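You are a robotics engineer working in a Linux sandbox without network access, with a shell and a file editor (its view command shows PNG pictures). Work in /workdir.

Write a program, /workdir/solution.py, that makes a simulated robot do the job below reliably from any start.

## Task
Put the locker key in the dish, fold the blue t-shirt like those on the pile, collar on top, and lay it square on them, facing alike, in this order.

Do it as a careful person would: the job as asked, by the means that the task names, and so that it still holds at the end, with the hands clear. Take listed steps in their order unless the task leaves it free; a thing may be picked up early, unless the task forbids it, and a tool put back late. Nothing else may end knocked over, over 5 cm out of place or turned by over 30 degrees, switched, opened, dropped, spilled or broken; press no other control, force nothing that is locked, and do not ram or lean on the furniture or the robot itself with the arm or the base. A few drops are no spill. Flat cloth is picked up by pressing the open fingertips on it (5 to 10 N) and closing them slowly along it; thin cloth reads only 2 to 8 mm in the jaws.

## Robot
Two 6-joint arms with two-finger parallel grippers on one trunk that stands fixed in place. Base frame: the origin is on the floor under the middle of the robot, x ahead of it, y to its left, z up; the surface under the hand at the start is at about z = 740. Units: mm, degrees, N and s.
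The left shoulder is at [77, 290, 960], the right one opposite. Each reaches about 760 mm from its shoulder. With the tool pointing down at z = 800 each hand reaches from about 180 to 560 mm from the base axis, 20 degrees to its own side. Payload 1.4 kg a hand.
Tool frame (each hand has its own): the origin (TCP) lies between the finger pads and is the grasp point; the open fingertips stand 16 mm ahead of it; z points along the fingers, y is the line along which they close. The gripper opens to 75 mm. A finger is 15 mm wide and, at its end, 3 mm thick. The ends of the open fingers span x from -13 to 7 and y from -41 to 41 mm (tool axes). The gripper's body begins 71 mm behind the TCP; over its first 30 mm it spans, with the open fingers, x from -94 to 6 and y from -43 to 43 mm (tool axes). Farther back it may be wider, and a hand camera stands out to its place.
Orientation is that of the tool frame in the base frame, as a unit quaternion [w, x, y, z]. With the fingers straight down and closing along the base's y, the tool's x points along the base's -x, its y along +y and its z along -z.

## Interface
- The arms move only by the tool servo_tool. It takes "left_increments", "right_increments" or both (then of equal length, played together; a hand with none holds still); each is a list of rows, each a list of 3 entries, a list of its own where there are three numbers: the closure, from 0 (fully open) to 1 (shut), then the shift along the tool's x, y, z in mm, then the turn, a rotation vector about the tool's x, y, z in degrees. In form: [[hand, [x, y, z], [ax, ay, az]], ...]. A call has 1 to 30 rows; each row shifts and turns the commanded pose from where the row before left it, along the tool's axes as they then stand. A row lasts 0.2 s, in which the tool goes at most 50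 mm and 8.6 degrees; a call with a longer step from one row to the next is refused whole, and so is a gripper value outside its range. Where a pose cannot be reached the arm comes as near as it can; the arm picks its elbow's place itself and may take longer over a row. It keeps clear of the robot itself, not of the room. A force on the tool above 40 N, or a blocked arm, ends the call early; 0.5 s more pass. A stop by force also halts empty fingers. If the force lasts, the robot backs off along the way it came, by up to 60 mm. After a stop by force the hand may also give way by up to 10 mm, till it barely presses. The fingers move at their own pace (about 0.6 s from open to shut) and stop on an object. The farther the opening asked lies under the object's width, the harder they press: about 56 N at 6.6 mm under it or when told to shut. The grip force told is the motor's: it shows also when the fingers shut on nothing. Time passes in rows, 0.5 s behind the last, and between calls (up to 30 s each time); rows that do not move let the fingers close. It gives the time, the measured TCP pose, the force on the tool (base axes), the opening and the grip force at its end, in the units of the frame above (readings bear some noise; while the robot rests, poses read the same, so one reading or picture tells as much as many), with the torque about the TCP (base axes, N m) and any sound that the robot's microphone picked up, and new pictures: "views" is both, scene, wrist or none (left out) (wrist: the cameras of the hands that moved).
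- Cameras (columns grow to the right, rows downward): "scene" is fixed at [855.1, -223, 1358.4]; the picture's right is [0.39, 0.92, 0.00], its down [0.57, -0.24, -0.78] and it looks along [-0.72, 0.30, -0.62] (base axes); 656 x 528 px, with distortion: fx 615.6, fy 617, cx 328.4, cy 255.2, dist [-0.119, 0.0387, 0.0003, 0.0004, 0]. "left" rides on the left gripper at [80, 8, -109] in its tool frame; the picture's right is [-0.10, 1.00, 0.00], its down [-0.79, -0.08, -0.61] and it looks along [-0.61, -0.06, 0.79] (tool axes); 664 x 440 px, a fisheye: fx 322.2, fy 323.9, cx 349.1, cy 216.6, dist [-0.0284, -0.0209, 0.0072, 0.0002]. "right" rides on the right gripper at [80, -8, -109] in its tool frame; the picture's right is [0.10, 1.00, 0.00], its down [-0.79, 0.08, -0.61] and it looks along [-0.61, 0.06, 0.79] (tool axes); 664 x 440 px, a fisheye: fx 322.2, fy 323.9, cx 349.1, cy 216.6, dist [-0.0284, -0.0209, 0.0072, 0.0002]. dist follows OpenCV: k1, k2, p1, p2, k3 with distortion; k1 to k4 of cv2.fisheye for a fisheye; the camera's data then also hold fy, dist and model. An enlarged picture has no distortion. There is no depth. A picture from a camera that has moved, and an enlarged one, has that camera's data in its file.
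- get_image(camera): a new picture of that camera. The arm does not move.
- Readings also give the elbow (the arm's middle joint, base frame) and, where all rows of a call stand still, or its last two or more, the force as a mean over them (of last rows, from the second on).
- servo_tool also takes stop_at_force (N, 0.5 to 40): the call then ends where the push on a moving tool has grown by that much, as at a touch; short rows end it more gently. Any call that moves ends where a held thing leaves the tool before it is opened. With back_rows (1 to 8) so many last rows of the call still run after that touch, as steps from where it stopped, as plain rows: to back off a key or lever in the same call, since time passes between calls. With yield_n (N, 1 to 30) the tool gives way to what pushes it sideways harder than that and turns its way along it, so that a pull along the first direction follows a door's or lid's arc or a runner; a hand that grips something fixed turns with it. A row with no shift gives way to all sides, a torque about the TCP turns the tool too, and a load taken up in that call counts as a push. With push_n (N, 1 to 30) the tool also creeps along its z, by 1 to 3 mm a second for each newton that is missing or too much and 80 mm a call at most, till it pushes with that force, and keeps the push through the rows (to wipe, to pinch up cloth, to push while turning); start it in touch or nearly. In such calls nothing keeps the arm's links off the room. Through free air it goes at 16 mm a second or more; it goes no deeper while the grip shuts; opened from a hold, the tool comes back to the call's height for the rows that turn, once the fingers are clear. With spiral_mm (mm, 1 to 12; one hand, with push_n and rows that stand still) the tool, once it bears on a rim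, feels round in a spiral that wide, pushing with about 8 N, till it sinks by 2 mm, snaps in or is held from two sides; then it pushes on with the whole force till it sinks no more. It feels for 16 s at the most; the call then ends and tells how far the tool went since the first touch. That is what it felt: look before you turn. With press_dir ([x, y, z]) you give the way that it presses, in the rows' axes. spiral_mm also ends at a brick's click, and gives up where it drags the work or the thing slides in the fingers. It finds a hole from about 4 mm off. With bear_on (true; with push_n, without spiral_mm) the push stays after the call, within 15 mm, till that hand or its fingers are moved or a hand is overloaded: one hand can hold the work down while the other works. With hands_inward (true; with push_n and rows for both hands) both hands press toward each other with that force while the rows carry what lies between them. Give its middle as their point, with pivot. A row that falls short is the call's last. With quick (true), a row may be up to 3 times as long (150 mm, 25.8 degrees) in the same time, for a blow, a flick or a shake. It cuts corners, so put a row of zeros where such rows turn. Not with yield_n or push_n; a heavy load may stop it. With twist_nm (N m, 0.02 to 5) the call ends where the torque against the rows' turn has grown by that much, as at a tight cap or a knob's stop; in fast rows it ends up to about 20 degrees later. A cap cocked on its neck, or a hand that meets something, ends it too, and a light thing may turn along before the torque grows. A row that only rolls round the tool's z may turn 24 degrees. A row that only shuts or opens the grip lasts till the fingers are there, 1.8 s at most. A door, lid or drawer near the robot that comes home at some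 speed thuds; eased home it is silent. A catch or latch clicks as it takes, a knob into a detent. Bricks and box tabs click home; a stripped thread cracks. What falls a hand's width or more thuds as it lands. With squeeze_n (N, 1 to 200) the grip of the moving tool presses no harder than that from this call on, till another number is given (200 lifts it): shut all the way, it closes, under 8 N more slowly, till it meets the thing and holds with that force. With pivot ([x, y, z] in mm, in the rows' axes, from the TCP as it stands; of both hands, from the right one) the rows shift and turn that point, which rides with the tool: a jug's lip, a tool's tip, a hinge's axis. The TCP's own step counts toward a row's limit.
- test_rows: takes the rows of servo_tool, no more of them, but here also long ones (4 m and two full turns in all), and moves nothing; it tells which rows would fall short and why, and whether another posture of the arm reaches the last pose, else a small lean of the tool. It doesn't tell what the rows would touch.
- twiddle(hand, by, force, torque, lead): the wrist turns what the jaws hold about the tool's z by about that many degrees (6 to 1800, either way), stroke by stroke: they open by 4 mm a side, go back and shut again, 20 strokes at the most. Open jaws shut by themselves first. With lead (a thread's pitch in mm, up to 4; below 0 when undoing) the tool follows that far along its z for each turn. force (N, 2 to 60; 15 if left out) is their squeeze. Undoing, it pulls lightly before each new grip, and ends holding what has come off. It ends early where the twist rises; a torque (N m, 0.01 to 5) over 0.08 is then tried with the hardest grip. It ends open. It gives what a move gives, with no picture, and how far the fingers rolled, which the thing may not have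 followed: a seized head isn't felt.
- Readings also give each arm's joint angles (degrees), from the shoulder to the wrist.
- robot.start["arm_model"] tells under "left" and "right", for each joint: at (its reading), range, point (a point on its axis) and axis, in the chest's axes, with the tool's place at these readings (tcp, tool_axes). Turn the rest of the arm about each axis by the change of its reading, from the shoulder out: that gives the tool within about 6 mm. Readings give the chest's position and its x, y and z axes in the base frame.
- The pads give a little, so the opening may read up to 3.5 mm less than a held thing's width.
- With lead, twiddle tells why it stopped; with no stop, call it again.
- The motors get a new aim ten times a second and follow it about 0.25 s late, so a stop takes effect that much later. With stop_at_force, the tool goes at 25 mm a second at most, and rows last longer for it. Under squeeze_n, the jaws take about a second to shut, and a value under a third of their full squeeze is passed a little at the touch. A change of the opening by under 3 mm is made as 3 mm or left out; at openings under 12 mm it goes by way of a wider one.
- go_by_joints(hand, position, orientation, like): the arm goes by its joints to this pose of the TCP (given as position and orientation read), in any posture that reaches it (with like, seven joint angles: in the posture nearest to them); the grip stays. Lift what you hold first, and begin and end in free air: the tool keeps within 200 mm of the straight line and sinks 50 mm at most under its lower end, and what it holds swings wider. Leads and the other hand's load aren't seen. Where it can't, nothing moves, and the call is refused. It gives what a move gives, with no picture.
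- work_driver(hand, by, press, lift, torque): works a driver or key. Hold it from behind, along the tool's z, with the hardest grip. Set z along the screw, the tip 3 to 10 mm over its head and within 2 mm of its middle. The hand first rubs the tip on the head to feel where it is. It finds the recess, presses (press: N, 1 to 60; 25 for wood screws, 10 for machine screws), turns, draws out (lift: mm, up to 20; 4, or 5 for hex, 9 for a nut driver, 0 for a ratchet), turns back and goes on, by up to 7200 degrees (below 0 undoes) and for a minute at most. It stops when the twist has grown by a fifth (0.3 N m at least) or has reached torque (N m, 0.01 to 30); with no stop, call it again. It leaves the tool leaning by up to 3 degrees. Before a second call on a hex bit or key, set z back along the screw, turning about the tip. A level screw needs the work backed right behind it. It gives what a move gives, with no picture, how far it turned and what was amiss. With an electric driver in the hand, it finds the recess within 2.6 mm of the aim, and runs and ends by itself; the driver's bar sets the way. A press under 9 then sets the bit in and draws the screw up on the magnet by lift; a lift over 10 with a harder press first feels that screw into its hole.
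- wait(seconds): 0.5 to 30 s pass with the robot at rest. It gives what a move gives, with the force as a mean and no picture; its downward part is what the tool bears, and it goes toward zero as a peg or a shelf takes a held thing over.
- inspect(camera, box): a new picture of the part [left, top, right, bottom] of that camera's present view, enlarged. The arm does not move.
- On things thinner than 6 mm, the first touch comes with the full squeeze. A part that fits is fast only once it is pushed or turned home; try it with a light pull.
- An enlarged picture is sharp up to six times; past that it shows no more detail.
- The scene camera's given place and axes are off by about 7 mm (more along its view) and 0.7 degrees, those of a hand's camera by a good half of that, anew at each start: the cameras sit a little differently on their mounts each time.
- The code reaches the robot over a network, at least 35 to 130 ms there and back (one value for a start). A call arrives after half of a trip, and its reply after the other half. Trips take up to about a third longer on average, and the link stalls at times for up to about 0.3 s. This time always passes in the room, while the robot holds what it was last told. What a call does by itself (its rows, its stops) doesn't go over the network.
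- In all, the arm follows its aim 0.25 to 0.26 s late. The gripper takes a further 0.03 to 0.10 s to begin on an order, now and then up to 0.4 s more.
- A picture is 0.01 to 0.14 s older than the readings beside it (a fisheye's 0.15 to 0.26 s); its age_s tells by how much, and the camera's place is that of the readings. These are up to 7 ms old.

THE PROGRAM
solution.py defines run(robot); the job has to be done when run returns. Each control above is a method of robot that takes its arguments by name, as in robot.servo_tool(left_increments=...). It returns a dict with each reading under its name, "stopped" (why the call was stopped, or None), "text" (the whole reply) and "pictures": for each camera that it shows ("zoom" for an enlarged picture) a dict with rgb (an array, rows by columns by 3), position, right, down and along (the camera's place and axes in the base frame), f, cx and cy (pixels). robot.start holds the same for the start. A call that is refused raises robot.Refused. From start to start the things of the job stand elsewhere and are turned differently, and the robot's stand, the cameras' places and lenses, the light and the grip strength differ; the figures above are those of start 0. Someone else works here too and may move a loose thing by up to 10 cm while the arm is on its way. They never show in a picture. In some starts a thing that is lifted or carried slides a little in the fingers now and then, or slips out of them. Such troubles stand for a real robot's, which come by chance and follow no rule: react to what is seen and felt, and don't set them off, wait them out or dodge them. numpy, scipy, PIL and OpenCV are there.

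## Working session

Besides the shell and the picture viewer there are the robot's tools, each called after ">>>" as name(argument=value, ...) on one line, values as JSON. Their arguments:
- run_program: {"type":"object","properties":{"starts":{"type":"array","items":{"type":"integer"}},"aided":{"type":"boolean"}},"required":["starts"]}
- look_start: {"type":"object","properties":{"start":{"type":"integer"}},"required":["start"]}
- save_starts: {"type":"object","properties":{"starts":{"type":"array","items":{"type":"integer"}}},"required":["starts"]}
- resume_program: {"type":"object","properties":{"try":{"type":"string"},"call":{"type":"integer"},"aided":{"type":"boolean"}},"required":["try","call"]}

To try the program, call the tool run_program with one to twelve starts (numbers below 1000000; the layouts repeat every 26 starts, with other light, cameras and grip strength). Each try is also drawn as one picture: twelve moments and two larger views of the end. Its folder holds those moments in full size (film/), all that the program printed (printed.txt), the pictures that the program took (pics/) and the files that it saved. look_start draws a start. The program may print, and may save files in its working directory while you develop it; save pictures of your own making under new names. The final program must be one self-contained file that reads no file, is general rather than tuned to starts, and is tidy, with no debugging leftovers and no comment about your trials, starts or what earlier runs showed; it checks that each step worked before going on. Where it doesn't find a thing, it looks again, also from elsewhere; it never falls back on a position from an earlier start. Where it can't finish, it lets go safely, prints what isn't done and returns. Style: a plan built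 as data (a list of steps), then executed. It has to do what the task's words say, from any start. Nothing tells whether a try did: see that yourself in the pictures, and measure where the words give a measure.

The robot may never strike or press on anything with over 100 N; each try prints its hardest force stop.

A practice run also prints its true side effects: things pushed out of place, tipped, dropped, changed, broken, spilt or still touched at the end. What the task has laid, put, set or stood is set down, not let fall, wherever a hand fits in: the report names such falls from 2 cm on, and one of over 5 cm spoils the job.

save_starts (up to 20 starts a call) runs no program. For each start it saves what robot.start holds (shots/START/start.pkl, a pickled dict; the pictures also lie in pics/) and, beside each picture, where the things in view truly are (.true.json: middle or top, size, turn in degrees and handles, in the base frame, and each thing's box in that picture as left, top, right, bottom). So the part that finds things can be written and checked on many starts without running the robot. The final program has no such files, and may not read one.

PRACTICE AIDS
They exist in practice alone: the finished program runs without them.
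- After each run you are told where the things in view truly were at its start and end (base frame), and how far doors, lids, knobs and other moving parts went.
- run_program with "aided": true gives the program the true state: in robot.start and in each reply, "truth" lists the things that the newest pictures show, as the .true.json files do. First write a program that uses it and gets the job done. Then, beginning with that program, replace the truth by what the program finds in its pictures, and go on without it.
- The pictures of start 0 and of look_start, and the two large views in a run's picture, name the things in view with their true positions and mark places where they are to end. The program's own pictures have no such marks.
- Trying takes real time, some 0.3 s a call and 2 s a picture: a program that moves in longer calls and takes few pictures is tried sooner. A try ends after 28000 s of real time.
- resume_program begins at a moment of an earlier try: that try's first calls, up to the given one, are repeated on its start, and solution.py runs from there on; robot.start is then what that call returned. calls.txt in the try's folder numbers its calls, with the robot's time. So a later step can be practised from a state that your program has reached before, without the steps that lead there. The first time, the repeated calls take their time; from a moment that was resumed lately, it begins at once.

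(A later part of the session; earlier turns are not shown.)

```bash
cd /workdir; cat dev/see.py dev/cal.py
```

```text
# ---------------------------------------------------------------- pictures
FINGERS = np.array([[250, 160], [284, 160], [292, 315], [420, 315], [414, 156], [450, 156],
                    [590, 320], [530, 440], [170, 440], [120, 320]])


class View:
    """A hand camera's picture, placed by the arm's joint angles and their offsets."""

    def __init__(self, reply, hand, offsets=np.zeros(6)):
        self.hand, self.camera = hand, reply['pictures'][hand]
        c = self.camera
        self.rgb, self.read_at = c['rgb'], np.array(c['position'], float)
        self.read_axes = np.c_[c['right'], c['down'], c['along']]
        self.lens = np.array([[c['f'], 0, c['cx']], [0, c['fy'], c['cy']], [0, 0, 1.]]), np.array(c['dist'], float)
        self.joints = np.delete(np.array(reply[hand + '_joint angles'], float), 2)
        self.jacobian = jacobian(hand, self.joints, self.read_at)
        self.free = np.ones(self.rgb.shape[:2], 'u1')
        cv2.fillPoly(self.free, [FINGERS], 0)
        shut = int(1.15 * (75 - reply[hand + '_finger_gap']))
        if shut > 3:
            cv2.rectangle(self.free, (250, 156), (292 + shut, 440), 0, -1)
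            cv2.rectangle(self.free, (414 - shut, 156), (450, 440), 0, -1)
        self.place(offsets)

    def place(self, offsets):
        d = self.jacobian @ np.radians(offsets)
        self.at, self.axes = self.read_at + 1000 * d[:3], Rot.from_rotvec(d[3:]).as_matrix() @ self.read_axes

    def pixels(self, points):
        (K, k), d = self.lens, (points - self.at) @ self.axes
        r = np.hypot(d[..., 0], d[..., 1]) + 1e-9
        a = np.arctan2(r, d[..., 2])
        s = a * np.polyval(np.r_[k[::-1], 1], a * a) / r
        return np.where(a < 1.05, K[0, 0] * d[..., 0] * s + K[0, 2], -9).astype('f4'), \
            (K[1, 1] * d[..., 1] * s + K[1, 2]).astype('f4')

    def rays(self, pixels):
        n = cv2.fisheye.undistortPoints(np.asarray(pixels, float).reshape(-1, 1, 2), *self.lens)[:, 0]
        n = np.c_[n, np.ones(len(n))]
        return n / np.linalg.norm(n, axis=1, keepdims=True)

    def ground(self, pixels, z=TABLE):
        d = self.rays(pixels) @ self.axes.T
        return self.at + d * ((z - self.at[2]) / d[:, 2])[:, None]

    def sample(self, image, points):
        return cv2.remap(image, *self.pixels(points), cv2.INTER_LINEAR)

    @functools.cache
    def colours(self):
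        """The picture's colours as fractions of the table's."""
        rgb = cv2.GaussianBlur(self.rgb, (0, 0), .8).astype('f4') + 2
        grey = rgb.mean(2)
        return rgb / np.median(rgb[(grey > .85 * np.percentile(grey[self.free > 0], 93)) & (self.free > 0)], 0)

    def cloth(self):
        c = self.colours()
        return (c[..., 2] > 1.25 * c[..., 0]) & (c.mean(2) < .7) | self.stripe()

    def stripe(self):
        r, g, b = np.moveaxis(self.colours(), 2, 0)
        return (r > 1.7 * b) & (g > 1.25 * b) & (r > .4)

    def dark(self):
        c = self.colours()
        return (c[..., 2] < 1.25 * c[..., 0]) & (c.max(2) < .45)


def grid(box, pitch, z):
    """Points at height z over (x0, x1, y0, y1), laid out as a picture with the far left corner first."""
    x, y = np.meshgrid(np.arange(box[1], box[0], -pitch), np.arange(box[3], box[2], -pitch), indexing='ij')
    return np.dstack([x, y, np.full(x.shape, z)])


def blobs(mask):
    """The connected parts of a mask, the largest first."""
    n, labels, stats, _ = cv2.connectedComponentsWithStats(mask.astype('u1'))
    return [labels == k + 1 for k in np.argsort(-stats[1:, cv2.CC_STAT_AREA])[:8]]


def knob_pixel(view):
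    """Where the key's red knob is in the picture, or None."""
    c = view.colours()
    red = (c[..., 0] > 1.9 * c[..., 1]) & (c[..., 0] > 1.9 * c[..., 2]) & (c[..., 1] < 1.35 * c[..., 2]) \
        & (c[..., 0] > .2) & (view.free > 0)
    for blob in blobs(cv2.morphologyEx(red.astype('u1'), cv2.MORPH_CLOSE, np.ones((5, 5)))):
        hull = cv2.convexHull(cv2.findNonZero(blob.astype('u1')))
        m = cv2.moments(hull)
        if m['m00'] < 40 or not view.free[cv2.dilate(blob.astype('u1'), np.ones((5, 5))) > 0].all():
            continue
        pixel = vec(m['m10'], m['m01']) / m['m00']
        width = 2 * np.sqrt(m['m00'] / np.pi) * norm(view.ground(pixel, TABLE + 12)[0] - view.at) / view.lens[0][0, 0]
        if 22 < width < 46:
            return pixel


Fit = namedtuple('Fit', 'at angle score')


class Map:
    """A top view of one kind of thing, by the nearest camera: 1 where it is, -1 where it is not, 0 where none sees."""
    BOX, PITCH = (120, 980, -860, 780), 2.

    def __init__(self, views, kind=View.cloth, height=3., solid=False):
        points = grid(self.BOX, self.PITCH, TABLE + height)
        self.points, self.value = points, np.zeros(points.shape[:2], 'f4')
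        nearest = np.full(self.value.shape, np.inf)
        for w in views:
            distance = np.linalg.norm(points - w.at, axis=2)
            seen = (w.sample(w.free.astype('f4'), points) > .99) & (distance < nearest)
            mask = kind(w).astype('f4')
            value = w.sample(mask, points)
            if solid:       # the sides of a block show beside its top; its foot tells them apart
                value = np.minimum(value, w.sample(mask, points - height * Z))
            self.value[seen], nearest[seen] = 2 * value[seen] - 1, distance[seen]

    def cell(self, p):
        return np.stack([self.BOX[3] - p[..., 1], self.BOX[1] - p[..., 0]], -1) / self.PITCH

    def inside(self, polygon):
        return cv2.fillPoly(np.zeros(self.value.shape, 'u1'), [np.rint(self.cell(polygon)).astype('i4')], 1) > 0

    def extent(self, start, angle, limit, width=16.):
        """How far the thing reaches from a point along a heading."""
        steps = np.arange(0, limit, 1.)
        points = start + steps[:, None, None] * toward(angle) + span(0, width / 2)[:, None] * toward(angle + 90)
        value = cv2.remap(self.value, *np.moveaxis(self.cell(points), 2, 0).astype('f4'), cv2.INTER_LINEAR).mean(1)
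        return steps[np.argmax(np.cumsum(np.where(value > 0, .5, 1) * value))]

    def fit(self, outline, near, radius, angles, band=9):
        """Where, and how turned, a piece of outline (the thing on its left) fits best; the score is 1 at most."""
        line = np.vstack([np.linspace(a, b, int(norm(np.subtract(b, a))) + 1) for a, b in zip(outline, outline[1:])])
        inward = np.gradient(line, axis=0) @ [[0, 1], [-1, 0]]
        inward /= np.linalg.norm(inward, axis=1, keepdims=True) + 1e-9
        depth = np.arange(-band + .5, band)
        probes = np.pad((line + depth[:, None, None] * inward).reshape(-1, 2), ((0, 0), (0, 1)))
        weight = np.repeat(np.sign(depth), len(line)) / len(probes)
        k, r = int(np.linalg.norm(probes, axis=1).max() / self.PITCH) + 2, int(radius / self.PITCH)
        u, v = np.rint(self.cell(near)).astype(int)
        patch = cv2.warpAffine(self.value, vec([1, 0, k + r - u], [0, 1, k + r - v]), (2 * (k + r) + 1,) * 2)
        best = Fit(level(near), 0., -1.)
        for angle in angles:
            kernel = np.zeros((2 * k + 1,) * 2, 'f4')
            np.add.at(kernel, tuple(np.rint(k - (probes @ rot(Z, angle).T)[:, :2] / self.PITCH).astype(int).T), weight)
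            _, score, _, (du, dv) = cv2.minMaxLoc(cv2.matchTemplate(patch, kernel, cv2.TM_CCORR))
            if score > best.score:
                best = Fit(vec(self.BOX[1] - (v + dv - r) * self.PITCH, self.BOX[3] - (u + du - r) * self.PITCH, TABLE),
                           float(angle), score)
        return best


def placed(fit, x, y):
    """The point (x, y) of a fitted thing, on the table."""
    return fit.at + x * toward(fit.angle) + y * toward(fit.angle + 90)


def rectangle(length, width):
    return [(length / 2 * i, width / 2 * j) for i, j in ((1, 1), (-1, 1), (-1, -1), (1, -1), (1, 1))]


def span(middle, half, step=2.):
    return middle + np.arange(-half, half + .01, step)


# ---------------------------------------------------------------- finding the joints' offsets
OFFSET_SPREAD = vec(.5, .6, .6, 2.5, 2.5, 2.5)    # degrees, fixed for a run
JOINT_PLAY = vec(.1, .1, .1, .5, .4, 1.)          # degrees, from picture to picture


def features(view):
    u, v = view.pixels(grid((150, 950, -800, 700), 1.5, TABLE + 15))
    grey = (255 * np.clip(view.colours().mean(2) / 1.15, 0, 1) ** .6).astype('u1')
    usable = cv2.erode(cv2.remap(view.free, u, v, cv2.INTER_NEAREST), np.ones((13, 13)))
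    points, marks = cv2.SIFT_create(1200, contrastThreshold=.008).detectAndCompute(
        cv2.remap(grey, u, v, cv2.INTER_LINEAR), usable)
    p = np.array([k.pt for k in points], 'f4').reshape(-1, 2)
    if len(p) < 8:
        return None
    return p, marks, view.rays(np.hstack([cv2.remap(m, p[:, :1], p[:, 1:], cv2.INTER_LINEAR) for m in (u, v)]))


def matches(views):
    found, pairs = [features(w) for w in views], []
    for a, b in itertools.combinations(range(len(views)), 2):
        if found[a] is None or found[b] is None:
            continue
        (pa, ma, ra), (pb, mb, rb) = found[a], found[b]
        ij = [(m.queryIdx, m.trainIdx) for m, n in cv2.BFMatcher().knnMatch(ma, mb, k=2)
              if m.distance < .8 * n.distance and norm(pa[m.queryIdx] - pb[m.trainIdx]) < 90]
        if len(ij) >= 8:
            i, j = np.array(ij).T
            good = cv2.estimateAffine2D(pa[i], pb[j], ransacReprojThreshold=20.)[1]
            if good is not None and good.sum() >= 6:
                pairs += [(a, b, ra[m], rb[n]) for m, n in np.array(ij)[good[:, 0] > 0][:100]]
    return pairs


def calibrate(views):
    """The joint offsets of both arms with which the pictures agree about the things on the table."""
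    pairs = matches(views)
    if len(pairs) < 40:
        raise Trouble('the pictures have too little in common')
    ia, ib, ra, rb = (np.array(c) for c in zip(*pairs))
    band = vec(TABLE, TABLE + 65)

    def errors(x):
        x = x.reshape(-1, 6)
        for w, play in zip(views, x[2:]):
            w.place(x[HANDS.index(w.hand)] * OFFSET_SPREAD + play * JOINT_PLAY)
        axes, at = np.array([w.axes for w in views]), np.array([w.at for w in views])
        a, b = np.einsum('nij,nj->ni', axes[ia], ra), np.einsum('nij,nj->ni', axes[ib], rb)
        d, ab = at[ib] - at[ia], (a * b).sum(1)
        far, near = ((at[ia, 2, None] - band) / np.maximum(-a[:, 2:], .05)).T
        t = np.clip(((d * a).sum(1) - ab * (d * b).sum(1)) / np.maximum(1 - ab * ab, 1e-6), near, far)
        seen = a * t[:, None] - d
        return 320 * (seen / np.linalg.norm(seen, axis=1, keepdims=True) - b)

    x = np.zeros(6 * (2 + len(views)))
    for soft in (30, 20, 10, 5, 3, 2, 1.5, 1.5):
        e = errors(x)
        weight = 1 / (1 + (e * e).sum(1, keepdims=True) / soft ** 2) / max(1.5, soft / 4)
        J = np.array([((errors(x + 1e-3 * d) - e) * weight).ravel() * 1e3 for d in np.eye(len(x))]).T
        x = x - np.linalg.solve(J.T @ J + np.eye(len(x)), J.T @ (e * weight).ravel() + x)
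    errors(x)
    return {h: x[6 * i:6 * i + 6] * OFFSET_SPREAD for i, h in enumerate(HANDS)}
```

```bash
cd /workdir; cat dev/shape.py dev/push.py
```

```text
# ---------------------------------------------------------------- outlines (x toward the collar, y to the left)
NEAR_HEM_CORNER = [(80, 0), (0, 0), (0, 80)][::-1]
FAR_HEM_CORNER = [(45, 0), (0, 0), (0, -140)]
SHOULDER = [(0, 0), (2, 45), (8, 60), (18, 69), (8, 78), (0, 100), (-17, 143), (-35, 175)]
NECKLINE = [(x, -y) for x, y in SHOULDER[:0:-1]] + SHOULDER


def table_edge(views):
    """The x of the table's near edge."""
    points = grid((140, 420, -300, 300), 2., TABLE)
    rises = []
    for w in views:
        shade = np.where(w.sample(w.free, points) > 0, w.sample(w.colours().min(2), points), np.nan)
        rises.append(np.clip(shade[:-4] - shade[4:], -.15, .15))
    return points[2 + np.argmax(np.nansum(np.hstack(rises), 1)), 0, 0]


def find_key(views):
    """The middle of the key's knob, from one picture or more, or None."""
    seen = [(w, p) for w, p in ((w, knob_pixel(w)) for w in views) if p is not None]
    if not seen:
        return None
    guesses = [np.array([w.ground(p, TABLE + h)[0] for w, p in seen]) for h in np.arange(12, 80, 2.)]
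    return min(guesses, key=lambda g: g.std(0).sum() + .08 * g[0, 2]).mean(0)


def blade_heading(view, knob):
    """The way that the key's blade points: the darkest grey spoke round the knob."""
    angles = np.arange(0, 360, 5.)
    ring = np.array([[knob - 6 * Z + r * toward(a) for r in range(26, 38, 2)] for a in angles])
    shade = np.where(view.sample(view.cloth().astype('u1') | ~view.free & 1, ring) > 0, 1,
                     view.sample(view.colours().max(2), ring)).mean(1)
    return angles[np.argmax(np.minimum(np.roll(shade, 4), np.roll(shade, -4)) - shade)]


def find_stripe(views, near, angle, height=4.):
    """The middle of the stripe on a shirt's chest, the way to the collar, and the stripe's length."""
    top = Map(views, View.stripe, height)
    mask = (top.value > 0) & (np.linalg.norm(top.points - level(near), axis=2) < 210)
    parts = blobs(cv2.dilate(mask.astype('u1'), np.ones((15, 15))))
    points = top.points[parts[0] & mask] if parts else []
    if len(points) < 60:
        raise Trouble('the stripe on the shirt is not in sight')
    along = np.linalg.svd(points - points.mean(0), full_matrices=False)[2][0]
    ends = np.percentile((points - points.mean(0)) @ along, [1, 99])
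    return Fit(level(points.mean(0) + ends.mean() * along), angle + wrap(heading(along) + 90 - angle, 180), np.ptp(ends))


def folded_outline(length, width):
    half = [(length / 2 + x - 18, y) for x, y in SHOULDER[:-2]] + [(length / 2 - 24, width / 2), (-length / 2, width / 2)]
    return half + [(x, -y) for x, y in half[::-1]]


Shape = namedtuple('Shape', 'at angle length width skew sticks_out off_centre')


def measure(views, near, angle, height, apart=None):
    """The folded cloth at a place: its middle, the way its collar points, its size and how neat it is."""
    top = Map(views, height=height, solid=True)
    mask = top.value > 0
    if apart is not None:
        mask &= ~top.inside(np.array([placed(apart, *c) for c in rectangle(apart.length + 30, apart.width + 36)]))
    mask = cv2.morphologyEx(mask.astype('u1'), cv2.MORPH_CLOSE, np.ones((9, 9)))
    parts = [b for b in blobs(cv2.morphologyEx(mask, cv2.MORPH_OPEN, np.ones((3, 3)))) if b.sum() > 8000]
    if not parts:
        return None
    blob = min(parts, key=lambda b: norm(level(top.points[b].mean(0)) - level(near)))
    points = top.points[blob]
    middle = level(points.mean(0))

    def borders(u, v, share):
        cuts = np.linspace(*np.percentile(u, [50 - share, 50 + share]), 16)
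        rows = [v[abs(u - c) < 3] for c in cuts]
        return cuts, np.array([r.min() - 1 if len(r) else 0 for r in rows]), \
            np.array([r.max() + 1 if len(r) else 0 for r in rows])

    for _ in range(3):
        u, v = ((points - middle) @ rot(Z, angle))[:, :2].T
        cuts, right, left = borders(u, v, 40)
        angle += np.degrees(np.arctan(np.polyfit(cuts, (left + right) / 2, 1)[0]))
    across, back, front = borders(v, u, 40)
    left_side, right_side, back_side = np.median(left), np.median(right), np.median(back)
    front_side = np.median(front[5:11]) + 16
    axis = (left_side + right_side) / 2
    stripe = (Map(views, View.stripe, height).value > 0) & blob
    s = (top.points[stripe] - middle) @ toward(angle + 90)
    out = max(v.max() - left_side, right_side - v.min(), back_side - u.min(), u.max() - front_side)
    frame = Fit(middle, angle, 1.)
    return Shape(placed(frame, (front_side + back_side) / 2, axis), angle, front_side - back_side,
                 left_side - right_side, np.degrees(np.arctan(np.polyfit(across, back, 1)[0])), out,
                 np.percentile(s, [2, 98]).mean() - axis if len(s) > 60 else np.inf)


# ---------------------------------------------------------------- sliding the pile (points of the table as complex numbers)
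FRICTION_RADIUS = 120.
TOP_LEVER = .5              # pressing on top draws the middle of the friction toward the fingers
STAND_OFF = 40.
HAND_HULL = np.array([(x, y * (3 + 22 * t), 16 - 87 * t) for t in (0, .3, .5, .75, 1) for x in (7, -13 - 65 * t) for y in (-1, 1)]
                     + [(x, y * 50, -71) for x in (-94, 6) for y in (-1, 1)]
                     + [(x, y * 28, z) for x, z in ((58, -90), (102, -90), (102, -130)) for y in (-1, 1)])
Push = namedtuple('Push', 'point way lever amount')


def flat(p):
    return p[0] + 1j * p[1]


def slid(push):
    """How the pile's middle shifts, in the pile's own axes, and how it turns under (arrays of) pushes."""
    turn = push.amount * push.lever * (np.conj(push.point) * push.way).imag / FRICTION_RADIUS ** 2
    return (1 - push.lever) * push.point * (1 - np.exp(1j * turn)) \
        + push.way * push.amount * np.exp(.5j * turn) * np.sinc(turn / 2 / np.pi), turn


def next_pushes(pile, goal, nearest, leftmost, from_top):
    """Pushes by the right hand, ranked by how well they and up to two more bring the pile to the goal."""
    a, b = pile.length / 2, pile.width / 2
    spots = [(side * (depth + 1j * along), -side * np.exp(1j * slant), 1.)
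             for side, depth, half in ((-1, a, b - 35), (1j, b, a - 45), (-1j, b, a - 45))
             for along in np.linspace(-half, half, 5) for slant in (-.35, 0, .35)]
    if from_top:
        spots = [(x, np.exp(1j * np.radians(k)), TOP_LEVER) for x in (50 - a, 0, a - 65) for k in range(0, 360, 15)]
    amounts = np.geomspace(12, 230 if from_top else 130, 10)
    pushes = Push(*(np.array(c) for c in zip(*[(*s, d) for s in spots for d in amounts])))
    shift, turn = slid(pushes)
    base, corners = flat((60, -300)), [x * a + 1j * y * b for x in (-1, 1) for y in (-1, 1)]

    def outcome(at, angle, effort):
        at, angle, effort = at[:, None], angle[:, None], effort[:, None]
        axis, end, end_axis = np.exp(1j * angle), at + np.exp(1j * angle) * shift, np.exp(1j * (angle + turn))
        bad = (end.real < nearest) | (np.max([(end + end_axis * c).imag for c in corners], 0) > leftmost) | (abs(turn) > .9)
        for middle, ax, back in ((at, axis, STAND_OFF * (not from_top)), (end, end_axis, 0)):
            arm = middle + ax * (pushes.point - back * pushes.way) - base
            inward = -(ax * pushes.way * np.conj(arm)).real / abs(arm)
            bad = bad | (abs(arm) > 660) | (arm.real < 200) | (not from_top) & (abs(arm) + back * -inward > 585 - 75 * inward)
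        miss = np.hypot(abs(end - flat(goal.at)), 130 * (angle + turn - np.radians(goal.angle)))
        return end, angle + turn, effort + 5 + .04 * pushes.amount + .1 * miss + 1e3 * bad, miss

    states, first = (vec(1) * flat(pile.at), np.radians([pile.angle]), vec(0)), None
    best = np.full(len(shift), np.inf)
    for _ in range(3):
        *states, miss = outcome(*states)
        cost = states[2] + miss
        first = np.broadcast_to(np.arange(len(shift)) if first is None else first[:, None], cost.shape)
        np.minimum.at(best, first, cost)
        keep = np.argsort(cost, None)[:900]
        states, first = [s.ravel()[keep] for s in states], first.ravel()[keep]
    return [Push(*(c[k] for c in pushes)) for k in np.argsort(best)[:30] if best[k] < 1e3]


def push_path(pile, push, pitch):
    """The places that the fingertips pass, the heading of the push at each, and the pile as it then stands."""
    axis = np.exp(1j * np.radians(pile.angle))
    shift, turn = slid(push)
    rows = int(max(push.amount, abs(shift + (np.exp(1j * turn) - 1) * push.point)) / pitch) + 2
    shift, turn = slid(push._replace(amount=np.linspace(0, push.amount, rows)))
    points = flat(pile.at) + axis * (shift + np.exp(1j * turn) * push.point)
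    piles = [pile._replace(at=level(pile.at + vec(s.real, s.imag, 0)), angle=pile.angle + np.degrees(t))
             for s, t in zip(axis * shift, turn)]
    return [vec(p.real, p.imag, TABLE) for p in points], pile.angle + np.degrees(np.angle(push.way) + turn), piles


def room_for_hand(pile, way):
    """How far the hand stays from a shirt that lies on the pile while the fingertips touch the pile."""
    p, R = tool_pose(way.tip, way.roll, way.lean)
    u, v, h = ((p + HAND_HULL @ R.T - pile.at) @ rot(Z, pile.angle)).T
    aside = np.maximum(abs(u) - pile.length / 2, abs(v) - pile.width / 2)
    room = np.maximum(aside - aside[:4].min(), h - 85)[4:] * 30 / h[4:].clip(30, 50)
    return min(room.min(), 2 * (h[4:].min() - 20), 9 * inverse('right', p, R)[1] - 18)


def side_push(pile, push):
    """Way points for a push on the side of the pile, in the hand's roomiest pose, and that room."""
    points, headings, piles = push_path(pile, push, 10)

    def way(k, roll, lean):
        ahead, roll = toward(headings[k]), roll + headings[k] - headings.mean()
        inward = max(0, -ahead @ toward(bearing('right', points[k])))
        tip = points[k] + (V['tipz'] + 6 * inward) * Z - 6 * ahead
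        return Way(tip, roll, 1., reaching('right', tip, roll, lean * ahead))

    def room(pose):
        return min(room_for_hand(piles[k], way(k, *pose)) for k in (0, -1))
    pose = max(itertools.product(span(bearing('right', points[len(points) // 2]), 100, 10), (8, 14, 20)),
               key=lambda pose: min(room(pose), 8) - .3 * pose[1])
    return [way(k, *pose) for k in range(len(points))], room(pose)
```

```bash
cd /workdir; cat dev/job.py dev/e9.py dev/dbg.py
```

```text
# ---------------------------------------------------------------- the job
def outlook(tip, roll, lean):
    return Way(vec(*tip), roll, 0., vec(*lean, 0))


CORNERS = dict(left=outlook((308, 429, 1244), -55, (53, 1)), right=outlook((308, -429, 1244), 55, (53, -1)))
OVER_RIGHT = dict(left=outlook((230, 140, 1120), -3, (12, -25)), right=outlook((345, -221, 1319), -88, (61, -4)))
OVER_LEFT = dict(left=outlook((345, 221, 1319), 88, (61, 4)), right=outlook((230, -140, 1120), 3, (12, 25)))
OPEN_FOR_CLOTH = .4


def overhead(p):
    return outlook((p[0] - 195, p[1] + 100, 1135), -3, (11, -22))


def beside(p):
    return outlook((p[0] - 130, p[1] - 190, 1270), 90, (55, 0))


def pair(stations, apart, roll=0., right_roll=0.):
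    """Way points for both hands at the ends of a level line: (x, y, height, turn, step) of its middle."""
    ways = {h: [] for h in HANDS}
    for x, y, z, turn, step in stations:
        for h in HANDS:
            tip = vec(x, y, TABLE + 5 + z) + SIDE[h] * apart / 2 * toward(turn + 90)
            ahead, wanted = bearing(h, tip), roll + turn + right_roll * (h == 'right')
            ways[h].append(Way(tip, np.clip(wanted, ahead - 108, ahead + 108), step=step))
    return ways


class Job:
    def __init__(self, robot):
        self.arms = Arms(robot)

    def look(self, **ways):
        self.arms.move(**ways, rest=2, settle=True, views='wrist')
        views = [View(self.arms.now, h, self.arms.offsets[h]) for h in ways]
        self.arms.now2 = self.arms.now
        self.arms.resync()
        return views

    def holds(self, *hands):
        for h in hands:
            if not 1 < self.arms.gap(h) < 25:
                raise Trouble('the %s hand has no cloth' % h)

    def let_go(self, *hands, grip=.65, back=0.):
        ways = {}
        for h in hands:
            w = self.arms.way[h]._replace(grip=grip)
            off = w._replace(tip=w.tip - back * unit(w.lean) + 30 * Z, step=15)
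            ways[h] = [raised(w, 1.5), w, raised(w, 1.5), off, Way(off.tip + 100 * Z, w.roll)]
        self.arms.move(**ways)

    def survey(self):
        views = [View(self.arms.now, h) for h in HANDS if h in self.arms.now['pictures']]
        for poses in (OVER_LEFT, OVER_RIGHT, CORNERS):
            views += self.look(**poses)
        self.arms.offsets = calibrate(views)
        self.views = views[-2:]
        edge = table_edge(views[-6:])
        self.front, self.middle = edge, 140.
        self.pile = measure([views[-3]], vec(550, -480, 0), 0., 34.)
        dbg('survey', edge, self.pile, self.arms.offsets)  # DEV

    def find_dish(self, views):
        dark = Map(views, View.dark, 14.)
        return dark.fit(rectangle(110, 110), vec(440, 350, 0), 290, span(0, 45, 6))

    def dish_closely(self, dish):
        views = self.look(left=upright('left', level(dish.at, 140), 0., 0.))
        fit = Map(views, View.dark, 23.).fit(rectangle(110, 110), dish.at, 130, span(0, 45, 3))
        dbg('dish', dish, fit)  # DEV
        if fit.score < .3:
            raise Trouble('the dish is not in sight')
        return fit

    def carry_key(self, hand, knob, goal):
        """Picks the key up by its knob and sets it down with its middle at the goal."""
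        arms = self.arms
        roll = bearing(hand, knob)
        for _ in range(3):
            view, = self.look(**{hand: raised(upright(hand, knob, roll, 0.), 75)})
            seen = knob_pixel(view)
            if seen is None:
                raise Trouble('the key is not under the hand')
            was, knob = knob, view.ground(seen, knob[2] + 2)[0] - 2 * Z
            if norm(knob - was) < 25:
                break
        blade = blade_heading(view, knob)
        dbg('key', knob, blade)  # DEV
        off = wrap(blade - roll, 180)
        roll += off - np.clip(off, -40, 40)
        grasp = upright(hand, knob - 6 * Z, roll, .2)
        arms.move(**{hand: [raised(grasp, 50), grasp._replace(step=20)]})
        arms.move(**{hand: grasp._replace(grip=1.)})
        if not 26 < arms.gap(hand) < 38:
            raise Trouble('the key is not in the fingers')
        end_roll = bearing(hand, goal)
        down = upright(hand, goal + 5 * Z - 12 * toward(blade + end_roll - roll), end_roll, 1.)
        over = [w._replace(tip=level(w.tip, 85), grip=1.) for w in (grasp, down)]
        arms.move(**{hand: over + [raised(down, 20), down._replace(step=8)]}, rest=1)
        arms.move(**{hand: raised(down, 2, grip=.38)})
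        arms.move(**{hand: [raised(down, 50, grip=.38, step=25), raised(down, 160, grip=.38)]})

    def key_into_dish(self):
        dish, knob = self.find_dish(self.views), find_key(self.views)
        if knob is None:
            raise Trouble('the key is not in sight')
        if not can_reach('left', *upright('left', knob, bearing('left', knob))[:2], 28 * toward(bearing('left', knob))):
            cloth = Map(self.views)
            room = cv2.distanceTransform((cloth.value < 0).astype('u1'), cv2.DIST_L2, 3) * cloth.PITCH
            free = cloth.points[(room > 52) & (cloth.points[..., 0] > self.front + 42) & (cloth.points[..., 1] < 100)]
            spot = level(min(free, key=lambda p: norm(p - vec(60, 300, TABLE))))
            self.carry_key('right', knob, spot)
            knob = find_key(self.look(right=CORNERS['right']))
        self.dish = self.dish_closely(dish)
        self.carry_key('left', knob, level(self.dish.at, 4))

    def slide_dish(self, goal):
        dish = self.dish_closely(self.dish)
        roll = wrap(dish.angle, 90)
        rim = upright('left', level(dish.at, 9) + 51 * toward(roll + 90), roll, .6)
        end = upright('left', rim.tip + level(goal) - dish.at, roll, 1.)
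        self.arms.move(left=[raised(rim, 60), rim._replace(step=20)], rest=1)
        self.arms.move(left=rim._replace(grip=1.))
        self.arms.move(left=[end._replace(step=30), end._replace(tip=end.tip + 6 * unit(end.tip - rim.tip))], rest=1)
        self.arms.move(left=self.arms.way['left']._replace(grip=.65))
        self.arms.move(left=[raised(end, 50, grip=.65, step=25), raised(end, 160, grip=.65)])
        self.dish = dish._replace(at=level(goal))

    def make_room(self):
        self.dish_home = self.dish.at
        self.slide_dish(vec(self.dish.at[0], max(self.dish.at[1], 485), 0))

    def dish_back(self):
        self.slide_dish(self.dish_home)

    def spread(self):
        arms, x0, y0 = self.arms, self.front, self.middle
        corner = Map(self.look(**CORNERS)[:1]).fit(NEAR_HEM_CORNER, vec(x0 + 60, 230, 0), 150, span(-90, 21, 3))
        dbg('N', corner)  # DEV
        spot = placed(corner, 20, 20)
        near = upright('right', spot, bearing('right', spot) - V['rho'], OPEN_FOR_CLOTH)
        arms.move(right=[Way(vec(max(x0 + 90, 330), -50, 950), 45, OPEN_FOR_CLOTH), raised(near, 70)])
        arms.pinch(right=near)
        self.holds('right')
        end = level(spot + vec(3, -376, 0), 60)
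        arms.move(right=[raised(near, 40, grip=1.), Way(end + vec(-10, 170, 0), near.roll), Way(end, V['roll'] - 30)])
        corner = Map(self.look(left=CORNERS['left'])).fit(FAR_HEM_CORNER, end + 432 * toward(67), 70, span(-23, 21, 3))
        dbg('F', corner)  # DEV
        far = upright('left', placed(corner, 22, -22), corner.angle, OPEN_FOR_CLOTH)
        arms.move(left=raised(far, 70))
        arms.pinch(left=far)
        self.holds(*HANDS)
        def line(*stations):
            return pair([(x, y0, z, 0, step) for x, z, step in stations], V['apart'], 0, V['roll'])
        arms.move(**line((430, 250, 47), (330, 560, 47), (330, 705, 40), (330, 706, 40)), views='scene')
        arms.move(**line(*V['spread']), quick=V['quick'])
        self.holds(*HANDS)
        self.let_go(*HANDS)

    def first_clear(self, choices):
        """The first choice of grasps, one for each hand, that the arms can take."""
        for grasps in choices:
            if self.arms.clear(**{h: [raised(w, 170), raised(w, 70), w] for h, w in grasps.items()}):
                dbg('choice', [(round(w.roll), round(norm(w.lean))) for w in grasps.values()])  # DEV
                return grasps
        raise Trouble('the arms cannot take the cloth there')

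    def take(self, choices, force=6., least=1.):
        """Pinches the cloth up with the first of these grasps that the arms can take."""
        grasps = self.first_clear(choices)
        self.arms.move(**{h: [raised(w, 170), raised(w, 70)] for h, w in grasps.items()})
        self.arms.pinch(**grasps, force=force)
        dbg('gaps', [self.arms.gap(h) for h in grasps])  # DEV
        for more in (1.5, 3):
            missed = {h: w for h, w in grasps.items() if self.arms.gap(h) < least}
            if missed:
                self.arms.move(**{h: [raised(w, 4, grip=1.), raised(w, 6), raised(w, 6), raised(w, 35)] for h, w in missed.items()})
                self.arms.pinch(**missed, force=force + more)
                dbg('gaps again', [self.arms.gap(h) for h in grasps])  # DEV
        self.holds(*grasps)
        return grasps

    def fold_in_half(self):
        arms, x0, y0 = self.arms, self.front, self.middle
        views = self.look(**CORNERS)
        stripe, top = find_stripe(views, vec(600, y0, 0), 0.), Map(views)
        stripe = stripe._replace(angle=stripe.angle / 2)
        line = placed(stripe, -V['spine'], 0)
        reach = {h: top.extent(line, stripe.angle + 90 * SIDE[h], 275) for h in HANDS}
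        dbg('flat', stripe, reach)  # DEV
        self.take([{h: upright(h, line + (reach[h] - 20) * toward(stripe.angle + 90 * SIDE[h]), stripe.angle + 90,
                               OPEN_FOR_CLOTH) for h in HANDS}])
        x, y, _ = line
        turn = V['phi']
        spine = vec(max(320, x0 + 3) - 125 * np.sin(np.radians(turn)), y0, 0)

        def out(d, z, step):
            return (*(spine + min(d, 715 - spine[0]) * toward(turn))[:2], z, turn, step)
        apart = max(sum(reach.values()) - 40, 435) + V['pull']
        arms.move(**pair([(x, y, 60, stripe.angle, 30), (x + 30, y0, 410, 0, 40)], apart, 90))
        for k, path in enumerate(V['halves']):
            if k:
                arms.move(**pair([out(40, 100, 40), (x + 30, y0, 410, 0, 45)], apart, 90))
            ways = pair([out(*p) for p in path], apart, 90)
            for h in HANDS:
                ways[h][-1] = ways[h][-1]._replace(lean=30 * toward(turn))
            arms.move(**ways, views='scene')
            dbg('hlay', k, spine[0], spine[1], turn)  # DEV
        self.holds(*HANDS)
        self.let_go(*HANDS, back=12)
        self.half = Fit(level(spine), turn, 1.)

    def find_pile(self, near, height):
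        pose = OVER_RIGHT['right']
        views = self.look(right=pose._replace(tip=vec(pose.tip[0], np.clip(near.at[1] + 270, -221, -90), pose.tip[2])))
        top, outline = Map(views, height=height, solid=True), folded_outline(near.length, near.width)
        fit = top.fit(outline, near.at, 120, span(near.angle, 35, 5), 13)
        fit = top.fit(outline, fit.at, 20, span(fit.angle, 4, 1))
        dbg('pile', near[:2], fit)  # DEV
        if fit.score < .15:
            raise Trouble('the pile is not in sight')
        return near._replace(at=fit.at, angle=fit.angle)

    def drag_pile(self, push, height, press):
        points, headings, piles = push_path(self.pile, push, 20)
        points, headings = points + [points[-1] + 14 * toward(headings[-1])], np.r_[headings, headings[-1]]
        ways = [Way(p + height * Z, bearing('right', p), 1.) for p in points]
        forces = [(2 + .55 * press) * toward(a) - press * Z for a in headings]
        self.arms.move(right=[raised(ways[0], 130), raised(ways[0], 45), raised(ways[0], 22, step=15)])
        ramp = np.arange(1.5, press + .1, 1.5)
        self.arms.shove('right', [raised(ways[0], k) for k in (14, 7, 0)] + ways[:1] * len(ramp) + ways + ways[-1:] * 4,
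                        [0 * Z] * 3 + [-f * Z for f in ramp] + forces + [forces[-1], -.8 * press * Z, -.4 * press * Z, 0 * Z])
        self.arms.move(right=raised(ways[-1], 130))
        return piles[-1]

    def push_pile(self, pushes):
        for k, push in enumerate(pushes):
            ways, room = side_push(self.pile, push)
            if room > -4:
                break
        else:
            raise Trouble('the hand cannot get at the pile')
        dbg('push', np.round([push.point.real, push.point.imag, np.degrees(np.angle(push.way)), push.amount]), k, room, ways[0].roll, ways[0].lean)  # DEV
        _, headings, piles = push_path(self.pile, push, 10)
        first, last = toward(headings[0]), toward(headings[-1])
        start, end = (w._replace(tip=w.tip - STAND_OFF * d) for w, d in ((ways[0], first), (ways[-1], last)))
        self.arms.move(right=[raised(start, 170), raised(start, 70), start._replace(step=20)])
        nearing = [start._replace(tip=start.tip + k * first) for k in (10, 19, 26, 31, 36)]
        try:
            self.arms.shove('right', nearing + ways + ways[-1:] * 2,
                            [f * first for f in (0, 0, 1, 2, 3)] + [4 * toward(a) for a in headings] + [4 * last] * 2)
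        except Trouble as trouble:
            dbg('STOP', trouble)  # DEV
            end = self.arms.way['right']._replace(tip=self.arms.way['right'].tip - 25 * first)
        self.arms.move(right=[end._replace(step=20), raised(end, 170)])
        return piles[-1]

    def slide_pile(self, goal, leftmost, loaded):
        for count in range(9):
            pile = self.pile
            if norm(pile.at - goal.at) < 18 + 2.5 * count * loaded and abs(pile.angle - goal.angle) < 6 + (3 + count) * loaded:
                return
            pushes = next_pushes(pile, goal, min(self.front + 90, goal.at[0]), leftmost, not loaded)
            if not loaded:
                push = pushes[0]
                dbg('push', np.round([push.point.real, push.point.imag, np.degrees(np.angle(push.way)), push.amount]))  # DEV
                after = self.drag_pile(push, 41, 6)
            else:
                after = self.push_pile(pushes)
            self.pile = self.find_pile(after, 46. if loaded else 34.)
        raise Trouble('the pile does not come where it should')

    def fetch_pile(self):
        self.pile = self.pile_home = self.find_pile(self.pile, 34.)
        self.slide_pile(Fit(level(V['work']), V['work'][2], 1.), -120, False)

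    def pile_back(self):
        self.slide_pile(self.pile_home, 0., True)

    def fold_onto_pile(self):
        arms = self.arms
        pile = self.pile = self.find_pile(self.pile, 34.)
        mark = find_stripe([View(arms.now2, 'right', arms.offsets['right'])], pile.at, pile.angle, 39.)
        dbg('mark', mark, (mark.at - pile.at) @ rot(Z, pile.angle), mark.angle - pile.angle)  # DEV
        pile = pile._replace(at=placed(mark, 42, 0), angle=mark.angle)
        dbg('pile', pile[:2], Fit(pile.at, pile.angle, 1))  # DEV
        views = self.look(**CORNERS)
        top = Map(views, height=6.)
        stripe = find_stripe(views, placed(self.half, 120, 0), self.half.angle, 8.)
        spine = top.fit([(0, 160), (0, -160)], placed(stripe, -120, 0), 40, span(self.half.angle, 12, 1))
        axis = Fit(stripe.at, (stripe.angle + spine.angle) / 2, 1.)
        inset = pile.width / 2 - V['inset']
        back = top.extent(placed(axis, 0, -inset), axis.angle + 180, 170)
        front = top.extent(placed(axis, 0, -inset), axis.angle, 230)
        dbg('half', stripe, spine.angle, spine.score, back, front)  # DEV
        ahead = min(168, front - 22, V['hem'] - 2 * back - 28)
        B, A = placed(axis, 18 - back, -inset), placed(axis, ahead, -inset)
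        arms.move(left=Way(vec(380, 250, 1050), -20), right=Way(vec(450, -200, 1050), 10))
        roll = axis.angle
        grasps = self.take((dict(left=Way(B, roll - a, V['open'], lean * toward(roll - a)), right=upright('right', A, roll + b, V['open']))
                           for a, b in ((0, 0), (12, 0), (15, 12), (24, 20), (32, 28), (42, 36)) for lean in (14, 25, 36)), V['force'], V['least'])
        apart = norm(A - B) + V['stretch']
        centre = (ahead + 18 - back) / 2 - (212 - back) / 2

        def over(u, z, step, turn=0, shift=0):
            return (*placed(pile, centre + shift, u - pile.width / 2 + 2)[:2], z + 39, pile.angle + 90 + turn, step)
        x, y, _ = (A + B) / 2
        ways = pair([(x, y, 100, roll + 90, 30), (x - 30, y - 10, 400, roll + 70, 40), (x - 60, y - 60, 545, roll + 55, 40)], apart, -90)
        for h, grasp in grasps.items():
            ways[h][0] = raised(grasp, 100, grip=1., step=30)
            ways[h][1] = ways[h][1]._replace(lean=grasp.lean)
        arms.move(**ways)
        for k, path in enumerate(V['lays']):
            if k:
                arms.move(**pair([over(30, 100, 40), over(130, 330, 45)], apart, -90))
            ways = pair([over(*p) for p in path], apart, -90)
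            for h in HANDS:
                ways[h][-1] = ways[h][-1]._replace(lean=30 * toward(pile.angle + 90))
            arms.move(**{h: w[:3] for h, w in ways.items()})
            arms.move(**{h: w[3:] for h, w in ways.items()}, views='both')
            dbg('lay', k)  # DEV
        self.holds(*HANDS)
        self.let_go(*HANDS, back=12)

    def check(self):
        self.look(**CORNERS)
        self.pile = self.find_pile(self.pile, 50.)
        views = [View(self.arms.now, 'right', self.arms.offsets['right'])]
        dbg('laid', measure(views, self.pile.at, self.pile.angle, 50.))  # DEV
V={}
def run(robot):
    v=variant()%12
    spread=[(560,690,47),(620,650,47),(665,595,45),(680,560,40),(270,200,35),(268,25,35)]
    H3=[(370,385,47),(100,100,47),(0,14,25)]
    def hang(t=0,s=0): return [(20,520,45,t,s),(20,521,45,t,s),(20,522,45,t,s),(40,490,40,t,s)]
    P=hang(-6,20)+[(160,355,35,-12,20),(318,275,35,-12,20),(290,255,35,-10,15),(110,175,30,-4,5),(0,14,30)]
    Q=hang(-6,20)+[(170,360,35,-10,20),(320,268,35,-10,20),(320,245,35,-10,20),(235,200,35,-7,14),(95,118,30,-2,5),(0,14,30)]
    V.update(rho=20,roll=120,apart=460,spread=spread,quick=False,spine=130,halves=[H3],hem=448,phi=-5,pull=10,
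             work=(490,-350,-62),inset=8,open=[.4,.25][v//2%2],force=[6,8][v//4%2],least=1.,stretch=6,lays=[[P,Q,Q],[Q,P,P]][v%2],tipz=[16,19][v%2])
    j=Job(robot)
    try:
        for step in (j.survey,j.key_into_dish,j.make_room,j.spread,j.fetch_pile,j.fold_in_half,j.fold_onto_pile,j.check,j.pile_back,j.dish_back,j.check):
            dbg('==',step.__name__); step()
    except Trouble as e: dbg('TROUBLE',e); print(e)
    finally: save(j.arms)

# DEVBLOCK
import pickle, os, time
np.set_printoptions(precision=1,suppress=True,linewidth=160)
T0=[time.time()]
def dbg(*a):
    with open('dbg.txt','a') as f: print(*a,file=f)
def note(s):
    r=s.now; r['cmd']=dict(s.command); r['offsets']=s.offsets; s.log.append(r)
    out=f"#{len(s.log)-1} t={r['t']} ({time.time()-T0[0]:.0f}s) {''.join(k[0] for k in r.get('pictures',{}))}"; T0[0]=time.time()
    for h in HANDS:
        p,R=s.pose(h)
        out+=f" | {h[0]} {p.round().astype(int)} e{(p-s.command[h][0]).round().astype(int)} F{np.round(r[h+'_contact_force']).astype(int)} g{r[h+'_finger_gap']}"
    dbg(out, r['stopped'] or '', [l for l in r['text'].split('\n') if not l.startswith(('t:','left_','right_','chest','left joints','right joints'))] or '')
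def save(s): pickle.dump(s.log,open('log.pkl','wb'))
def variant(): return int(os.getcwd().split('start')[-1].split('_')[0])//26
def truth(s,name='blue t-shirt'):
    for r in s.log[::-1]:
        for t in r.get('truth',[]):
            if t['name']==name and 'centre' in t: return t
# ENDDEV
```

```bash
cd /workdir; cat dev/o.py dev/s.py dev/tr.py dev/fake.py dev/t.py dev/t5.py; ls runs | tail -14; cat runs/022_start3/dbg.txt 2>/dev/null | cut -c1-200 | head -5
```

```text
import sys,glob,re
for f in ('base','see','cal','shape','push','dbg'): exec(open(f'/workdir/dev/{f}.py').read())
def runs(tag):
    if '_' in tag:
        t,ns=tag.split('_',1); return [d for n in ns.split('+') for d in glob.glob(f'/workdir/runs/{t}_start{n}')]
    return sorted(glob.glob(f'/workdir/runs/{tag}*'),key=lambda d:(d.split('/')[-1][:3],int(re.findall(r'\d+',d)[-1])))
def index(d,key):
    if re.fullmatch(r'-?\d+',key): return int(key)
    m=re.fullmatch(r'(.*?)([+-]\d+)?',key); n=0
    for l in open(d+'/dbg.txt'):
        if l[0]=='#': n=int(l[1:].split()[0])
        elif l.lstrip('= ').startswith(m[1]): return n+int(m[2] or 0)
def load(d): return pickle.load(open(d+'/log.pkl','rb'))
def gam(im):
    return (255*np.clip(im/np.percentile(im.mean(2),92)*1.0,0,1)**0.65).astype('u1')
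def gridp(box,res,z=745):
    XX,YY=np.meshgrid(np.arange(box[1],box[0],-res),np.arange(box[3],box[2],-res),indexing='ij'); return np.dstack([XX,YY,np.full_like(XX,z,float)])
def ortho(w,box,res=1.5,z=745):
    im=w.sample(gam(w.rgb),gridp(box,res,z))
    for x in range(200,box[1],100):
        for y in range(-900,1000,100): cv2.circle(im,(int((box[3]-y)/res),int((box[1]-x)/res)),4 if y==0 and x==500 else 2,(255,255,0),-1)
    return im
def sheet(ims,cols,width,lab):
    h=int(width*ims[0].shape[0]/ims[0].shape[1]); out=[]
    for im,l in zip(ims,lab):
        im=cv2.resize(im,(width,h),interpolation=cv2.INTER_AREA); cv2.putText(im,l,(3,14),0,.5,(255,40,40),1,cv2.LINE_AA); out.append(im)
    while len(out)%cols: out.append(out[0]*0)
    cv2.imwrite('/workdir/view/s.png',np.vstack([np.hstack(out[i:i+cols]) for i in range(0,len(out),cols)])[...,::-1])
if __name__=='__main__':
    # o.py tag cols width box idx:cam[:r] ...
    ims=[];lab=[];box=eval(sys.argv[4])
    for tag in sys.argv[1].split(','):
      for d in runs(tag):
        try: log=load(d)
        except Exception as e: print(d,e); continue
        for spec in sys.argv[5:]:
            s=spec.split(':'); cam={'l':'left','r':'right','s':'scene'}[s[1]]
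            try: r=log[index(d,s[0])]; c=r['pictures'][cam]
            except Exception: print('missing',d,spec); continue
            off=log[-1].get('offsets',{}).get(cam,np.zeros(6))
            ims.append(gam(c['rgb']) if len(s)>2 or cam=='scene' else ortho(View(r,cam,off),box)); lab.append(d.split('start')[-1]+' '+spec)
    sheet(ims,int(sys.argv[2]),int(sys.argv[3]),lab)
def drawfit(im,box,res,fit,outline,col=(255,0,0)):
    P=np.array([placed(fit,*p) for p in outline]); cv2.polylines(im,[np.rint(np.c_[box[3]-P[:,1],box[1]-P[:,0]]/res).astype('i4')],False,col,1,cv2.LINE_AA)
import sys; sys.path.insert(0,'/workdir/dev')
from o import *
pat=sys.argv[2]
def short(l):
    l=re.sub(r'np\.float\d+\(([^)]*)\)',r'\1',l); l=re.sub(r'array\(|, 740\. *\]\)|[a-z_]+=|Fit|Shape|\[','',l)
    l=re.sub(r'-?\d+\.\d+',lambda m:('%.2f' if abs(float(m[0]))<1 else '%.0f')%float(m[0]),l); return re.sub(r'[ ,]+',' ',l.replace('. ',' ').replace('.,',' ')).strip()
for d in runs(sys.argv[1]):
    print(d.split('start')[-1],' ; '.join(short(l)[:260] for l in open(d+'/dbg.txt') if re.search(pat,l)))
import sys; sys.path.insert(0,'/workdir/dev')
from o import *
def nums(l): return [float(x) for x in re.findall(r'-?\d+\.?\d*(?:e-?\d+)?',re.sub(r'np\.float\d+','',l))]
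def shirt(log,n):
    for r in log[n::-1][:3]:
        for t in r.get('truth',[]):
            if t['name']=='blue t-shirt': return t
def upper(log,n):
    for r in log[n::-1]:
        for t in r.get('truth',[]):
            if t['name'].startswith('folded') and t['centre'][2]>760:
                f=Fit(level(t['centre']),wrap(t['yaw']+90+30,180)-30,1); return f._replace(at=placed(f,*SHIFT))
SHIFT=(0,0)
def loc(fit,p): return ((np.array(p)-fit.at)@rot(Z,fit.angle)).round().astype(int).tolist()
def j(x): return str(x).replace(' ','').replace('],[',' ').replace('[','').replace(']','')
if __name__=='__main__':
  for d in runs(sys.argv[1]):
    log=load(d); pile=None; name=d.split('start')[-1]
    for l in open(d+'/dbg.txt'):
        if l[0]=='#': n=int(l[1:].split()[0])
        if l.startswith('mark'):
            v=nums(l); m=Fit(vec(v[0],v[1],740),v[3],1); pile=upper(log,n)
            if 'm' in sys.argv[2]: print(name,'mark',loc(pile,m.at)[:2],round(m.angle-pile.angle,1))
        if l.startswith('=='): step=l.split()[1]
        if l.startswith('half ') and 'h' in sys.argv[2]:
            v=nums(l); s=Fit(vec(v[0],v[1],740),v[3],1); t=shirt(log,n)
            print(name,'half hem',j([loc(s,p)[:2] for p in t['own_corners'][:2]]),'neck',j(loc(s,t['neck'])[:2]),'box',j([loc(s,p)[:2] for p in t['corners'][:2]]))
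        if l.startswith('lay') and 'l' in sys.argv[2] or l.startswith('laid') and 'f' in sys.argv[2] and pile:
            t=shirt(log,n)
            if t: print(name,l[:5].strip(),j([loc(pile,p)[:2] for p in t['corners']]),'| neck',j(loc(pile,t['neck'])),'| top',int(t['top_z']-779),'hem',j([loc(pile,p)[0] for p in t['own_corners'][:2]]))
            if l.startswith('laid'): pile=None
import sys,os,pickle,tempfile,numpy as np
from scipy.spatial.transform import Rotation as Rot
src=open('/workdir/solution.py').read()
class Fake:
    class Refused(Exception): pass
    def __init__(s,n):
        s.start=pickle.load(open(f'/workdir/shots/{n%26}/start.pkl','rb')); s.s=dict(s.start); s.n=0; s.gap=3
    def go_by_joints(s,**k): return dict(s.s)
    def test_rows(s,**k): return dict(text='')
    def servo_tool(s,**k):
        r=dict(s.s); q=3 if k.get('quick') else 1
        for h in('left','right'):
            rows=k.get(h+'_increments')
            if not rows: continue
            assert len(rows)<=30
            p=np.array(r[h+'_position']); R=Rot.from_quat(np.roll(r[h+'_orientation'],-1))
            for g,d,a in rows:
                assert 0<=g<=1 and np.linalg.norm(d)<=50*q and np.linalg.norm(a)<=8.6*q,(g,d,a)
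                p=p+R.apply(d); R=R*Rot.from_rotvec(np.radians(a))
            r[h+'_position']=p.tolist(); r[h+'_orientation']=np.roll(R.as_quat(),1).tolist(); r[h+'_finger_gap']=max(s.gap,75*(1-g)); n=len(rows)
        r['t']=round(r['t']+.2*n+.6,1); r['stopped']=None; r['text']=f'rows {n}'; s.n+=1
        s.s=r; return dict(r)
def dry(n,xe,pile,steps,show):
    d=tempfile.mkdtemp()+f'/start{n}'; os.makedirs(d); os.chdir(d); g={}
    exec(src,g); vec,Fit,Shape=g['vec'],g['Fit'],g['Shape']; f=Fake(n)
    g['Map'].fit=lambda s,o,near,r,angles,band=9:Fit(g['level'](near) if r<200 else vec(450,350,740),float(np.mean(angles)),1.)
    g['Map'].__init__=lambda *a,**k:None
    g.update(measure=lambda v,near,angle,height,apart=None:Shape(vec(*pile[:2],740),pile[2],345,265,0,0,0),calibrate=lambda v:{h:np.zeros(6) for h in ('left','right')},table_edge=lambda v:xe,
      find_stripe=lambda v,near,angle,height=4:Fit(g['level'](near),angle,160))
    g['Map'].extent=lambda s,st,a,limit,width=16:{275:237,170:118,230:190}[limit]
    f.g=g
    def key(s): s.dish=Fit(vec(450,350,740),0.,1.)
    g['Job'].key_into_dish=key
    g['run'](f); print('==',n,xe,pile,f.s['t']); seen=0
    for l in open('dbg.txt'):
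        if l[0]=='#':
            if show: print(l.split('(')[0],l.split('|')[1].split(' e[')[0],l.split('|')[2].split(' e[')[0],l.split('[')[-1].strip())
        elif l[0]=='=': step=l.strip(); seen=0; show and print(step)
        elif l.startswith('push') or l[0] in 'UT' and seen<9: print(step,l.strip()[:200]); seen+=1
if __name__=='__main__':
    for i,a in enumerate(sys.argv[2:]): dry(*eval(a),None,i<int(sys.argv[1]))
import sys; sys.path.insert(0,'/workdir/dev')
from o import *
for d in runs(sys.argv[1]):
    log=load(d); on=False; n=0
    for l in open(d+'/dbg.txt'):
        if l.startswith('=='): on='pile_back' in l
        if l[0]=='#': n=int(l[1:].split()[0])
        if on and l.startswith('push'):
            if n+2>=len(log): continue
            a,b=log[n+1],log[n+2]
            def tip(r):
                p=np.array(r['right_position']); R=Rot.from_quat(np.roll(r['right_orientation'],-1)).as_matrix()
                p,R=forward('right',inverse('right',p,R)[0]+r['offsets']['right'])[:2]
                return p+16*R[:,2],R
            (ta,Ra),(tb,Rb)=tip(a),tip(b)
            m=re.search(r'row (\d+)',b['stopped'] or '')
            print(d.split('start')[-1],n,'z0 %.0f z1 %.0f'%(ta[2]-740,tb[2]-740),'lean %.0f'%np.degrees(np.arccos(-Ra[2,2])),'xdir %.0f leandir %.0f'%(heading(Ra[:,0]),heading(Ra[:,2])),'moved',(tb-ta)[:2].round(),'F',np.round(a['right_contact_force']),np.round(b['right_contact_force']),'STOP '+m[1] if m else '')
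import sys; sys.path.insert(0,'/workdir/dev')
from o import *
for d in runs('021')+runs('022'):
    log=load(d); out={h:[] for h in HANDS}
    for a,r in zip(log[1:],log[2:]):
        for h in HANDS:
            if a[h+'_finger_gap']>35 and r[h+'_finger_gap']<10 and r[h+'_position'][2]<775 and r[h+'_contact_force'][2]>4:
                p=np.array(r[h+'_position']); R=Rot.from_quat(np.roll(r[h+'_orientation'],-1)).as_matrix()
                p,R=forward(h,inverse(h,p,R)[0]+r['offsets'][h])[:2]
                z=min((p+R@vec(x,0,16))[2] for x in (-8,7))-740
                out[h].append('%.0f(%.0f)'%(z,np.degrees(np.arccos(-R[2,2]))))
    print(d.split('start')[-1],'L',*out['left'],' R',*out['right'])
021_start59
021_start89
022_start1
022_start114
022_start142
022_start170
022_start199
022_start227
022_start254
022_start28
022_start281
022_start309
022_start57
022_start84
```

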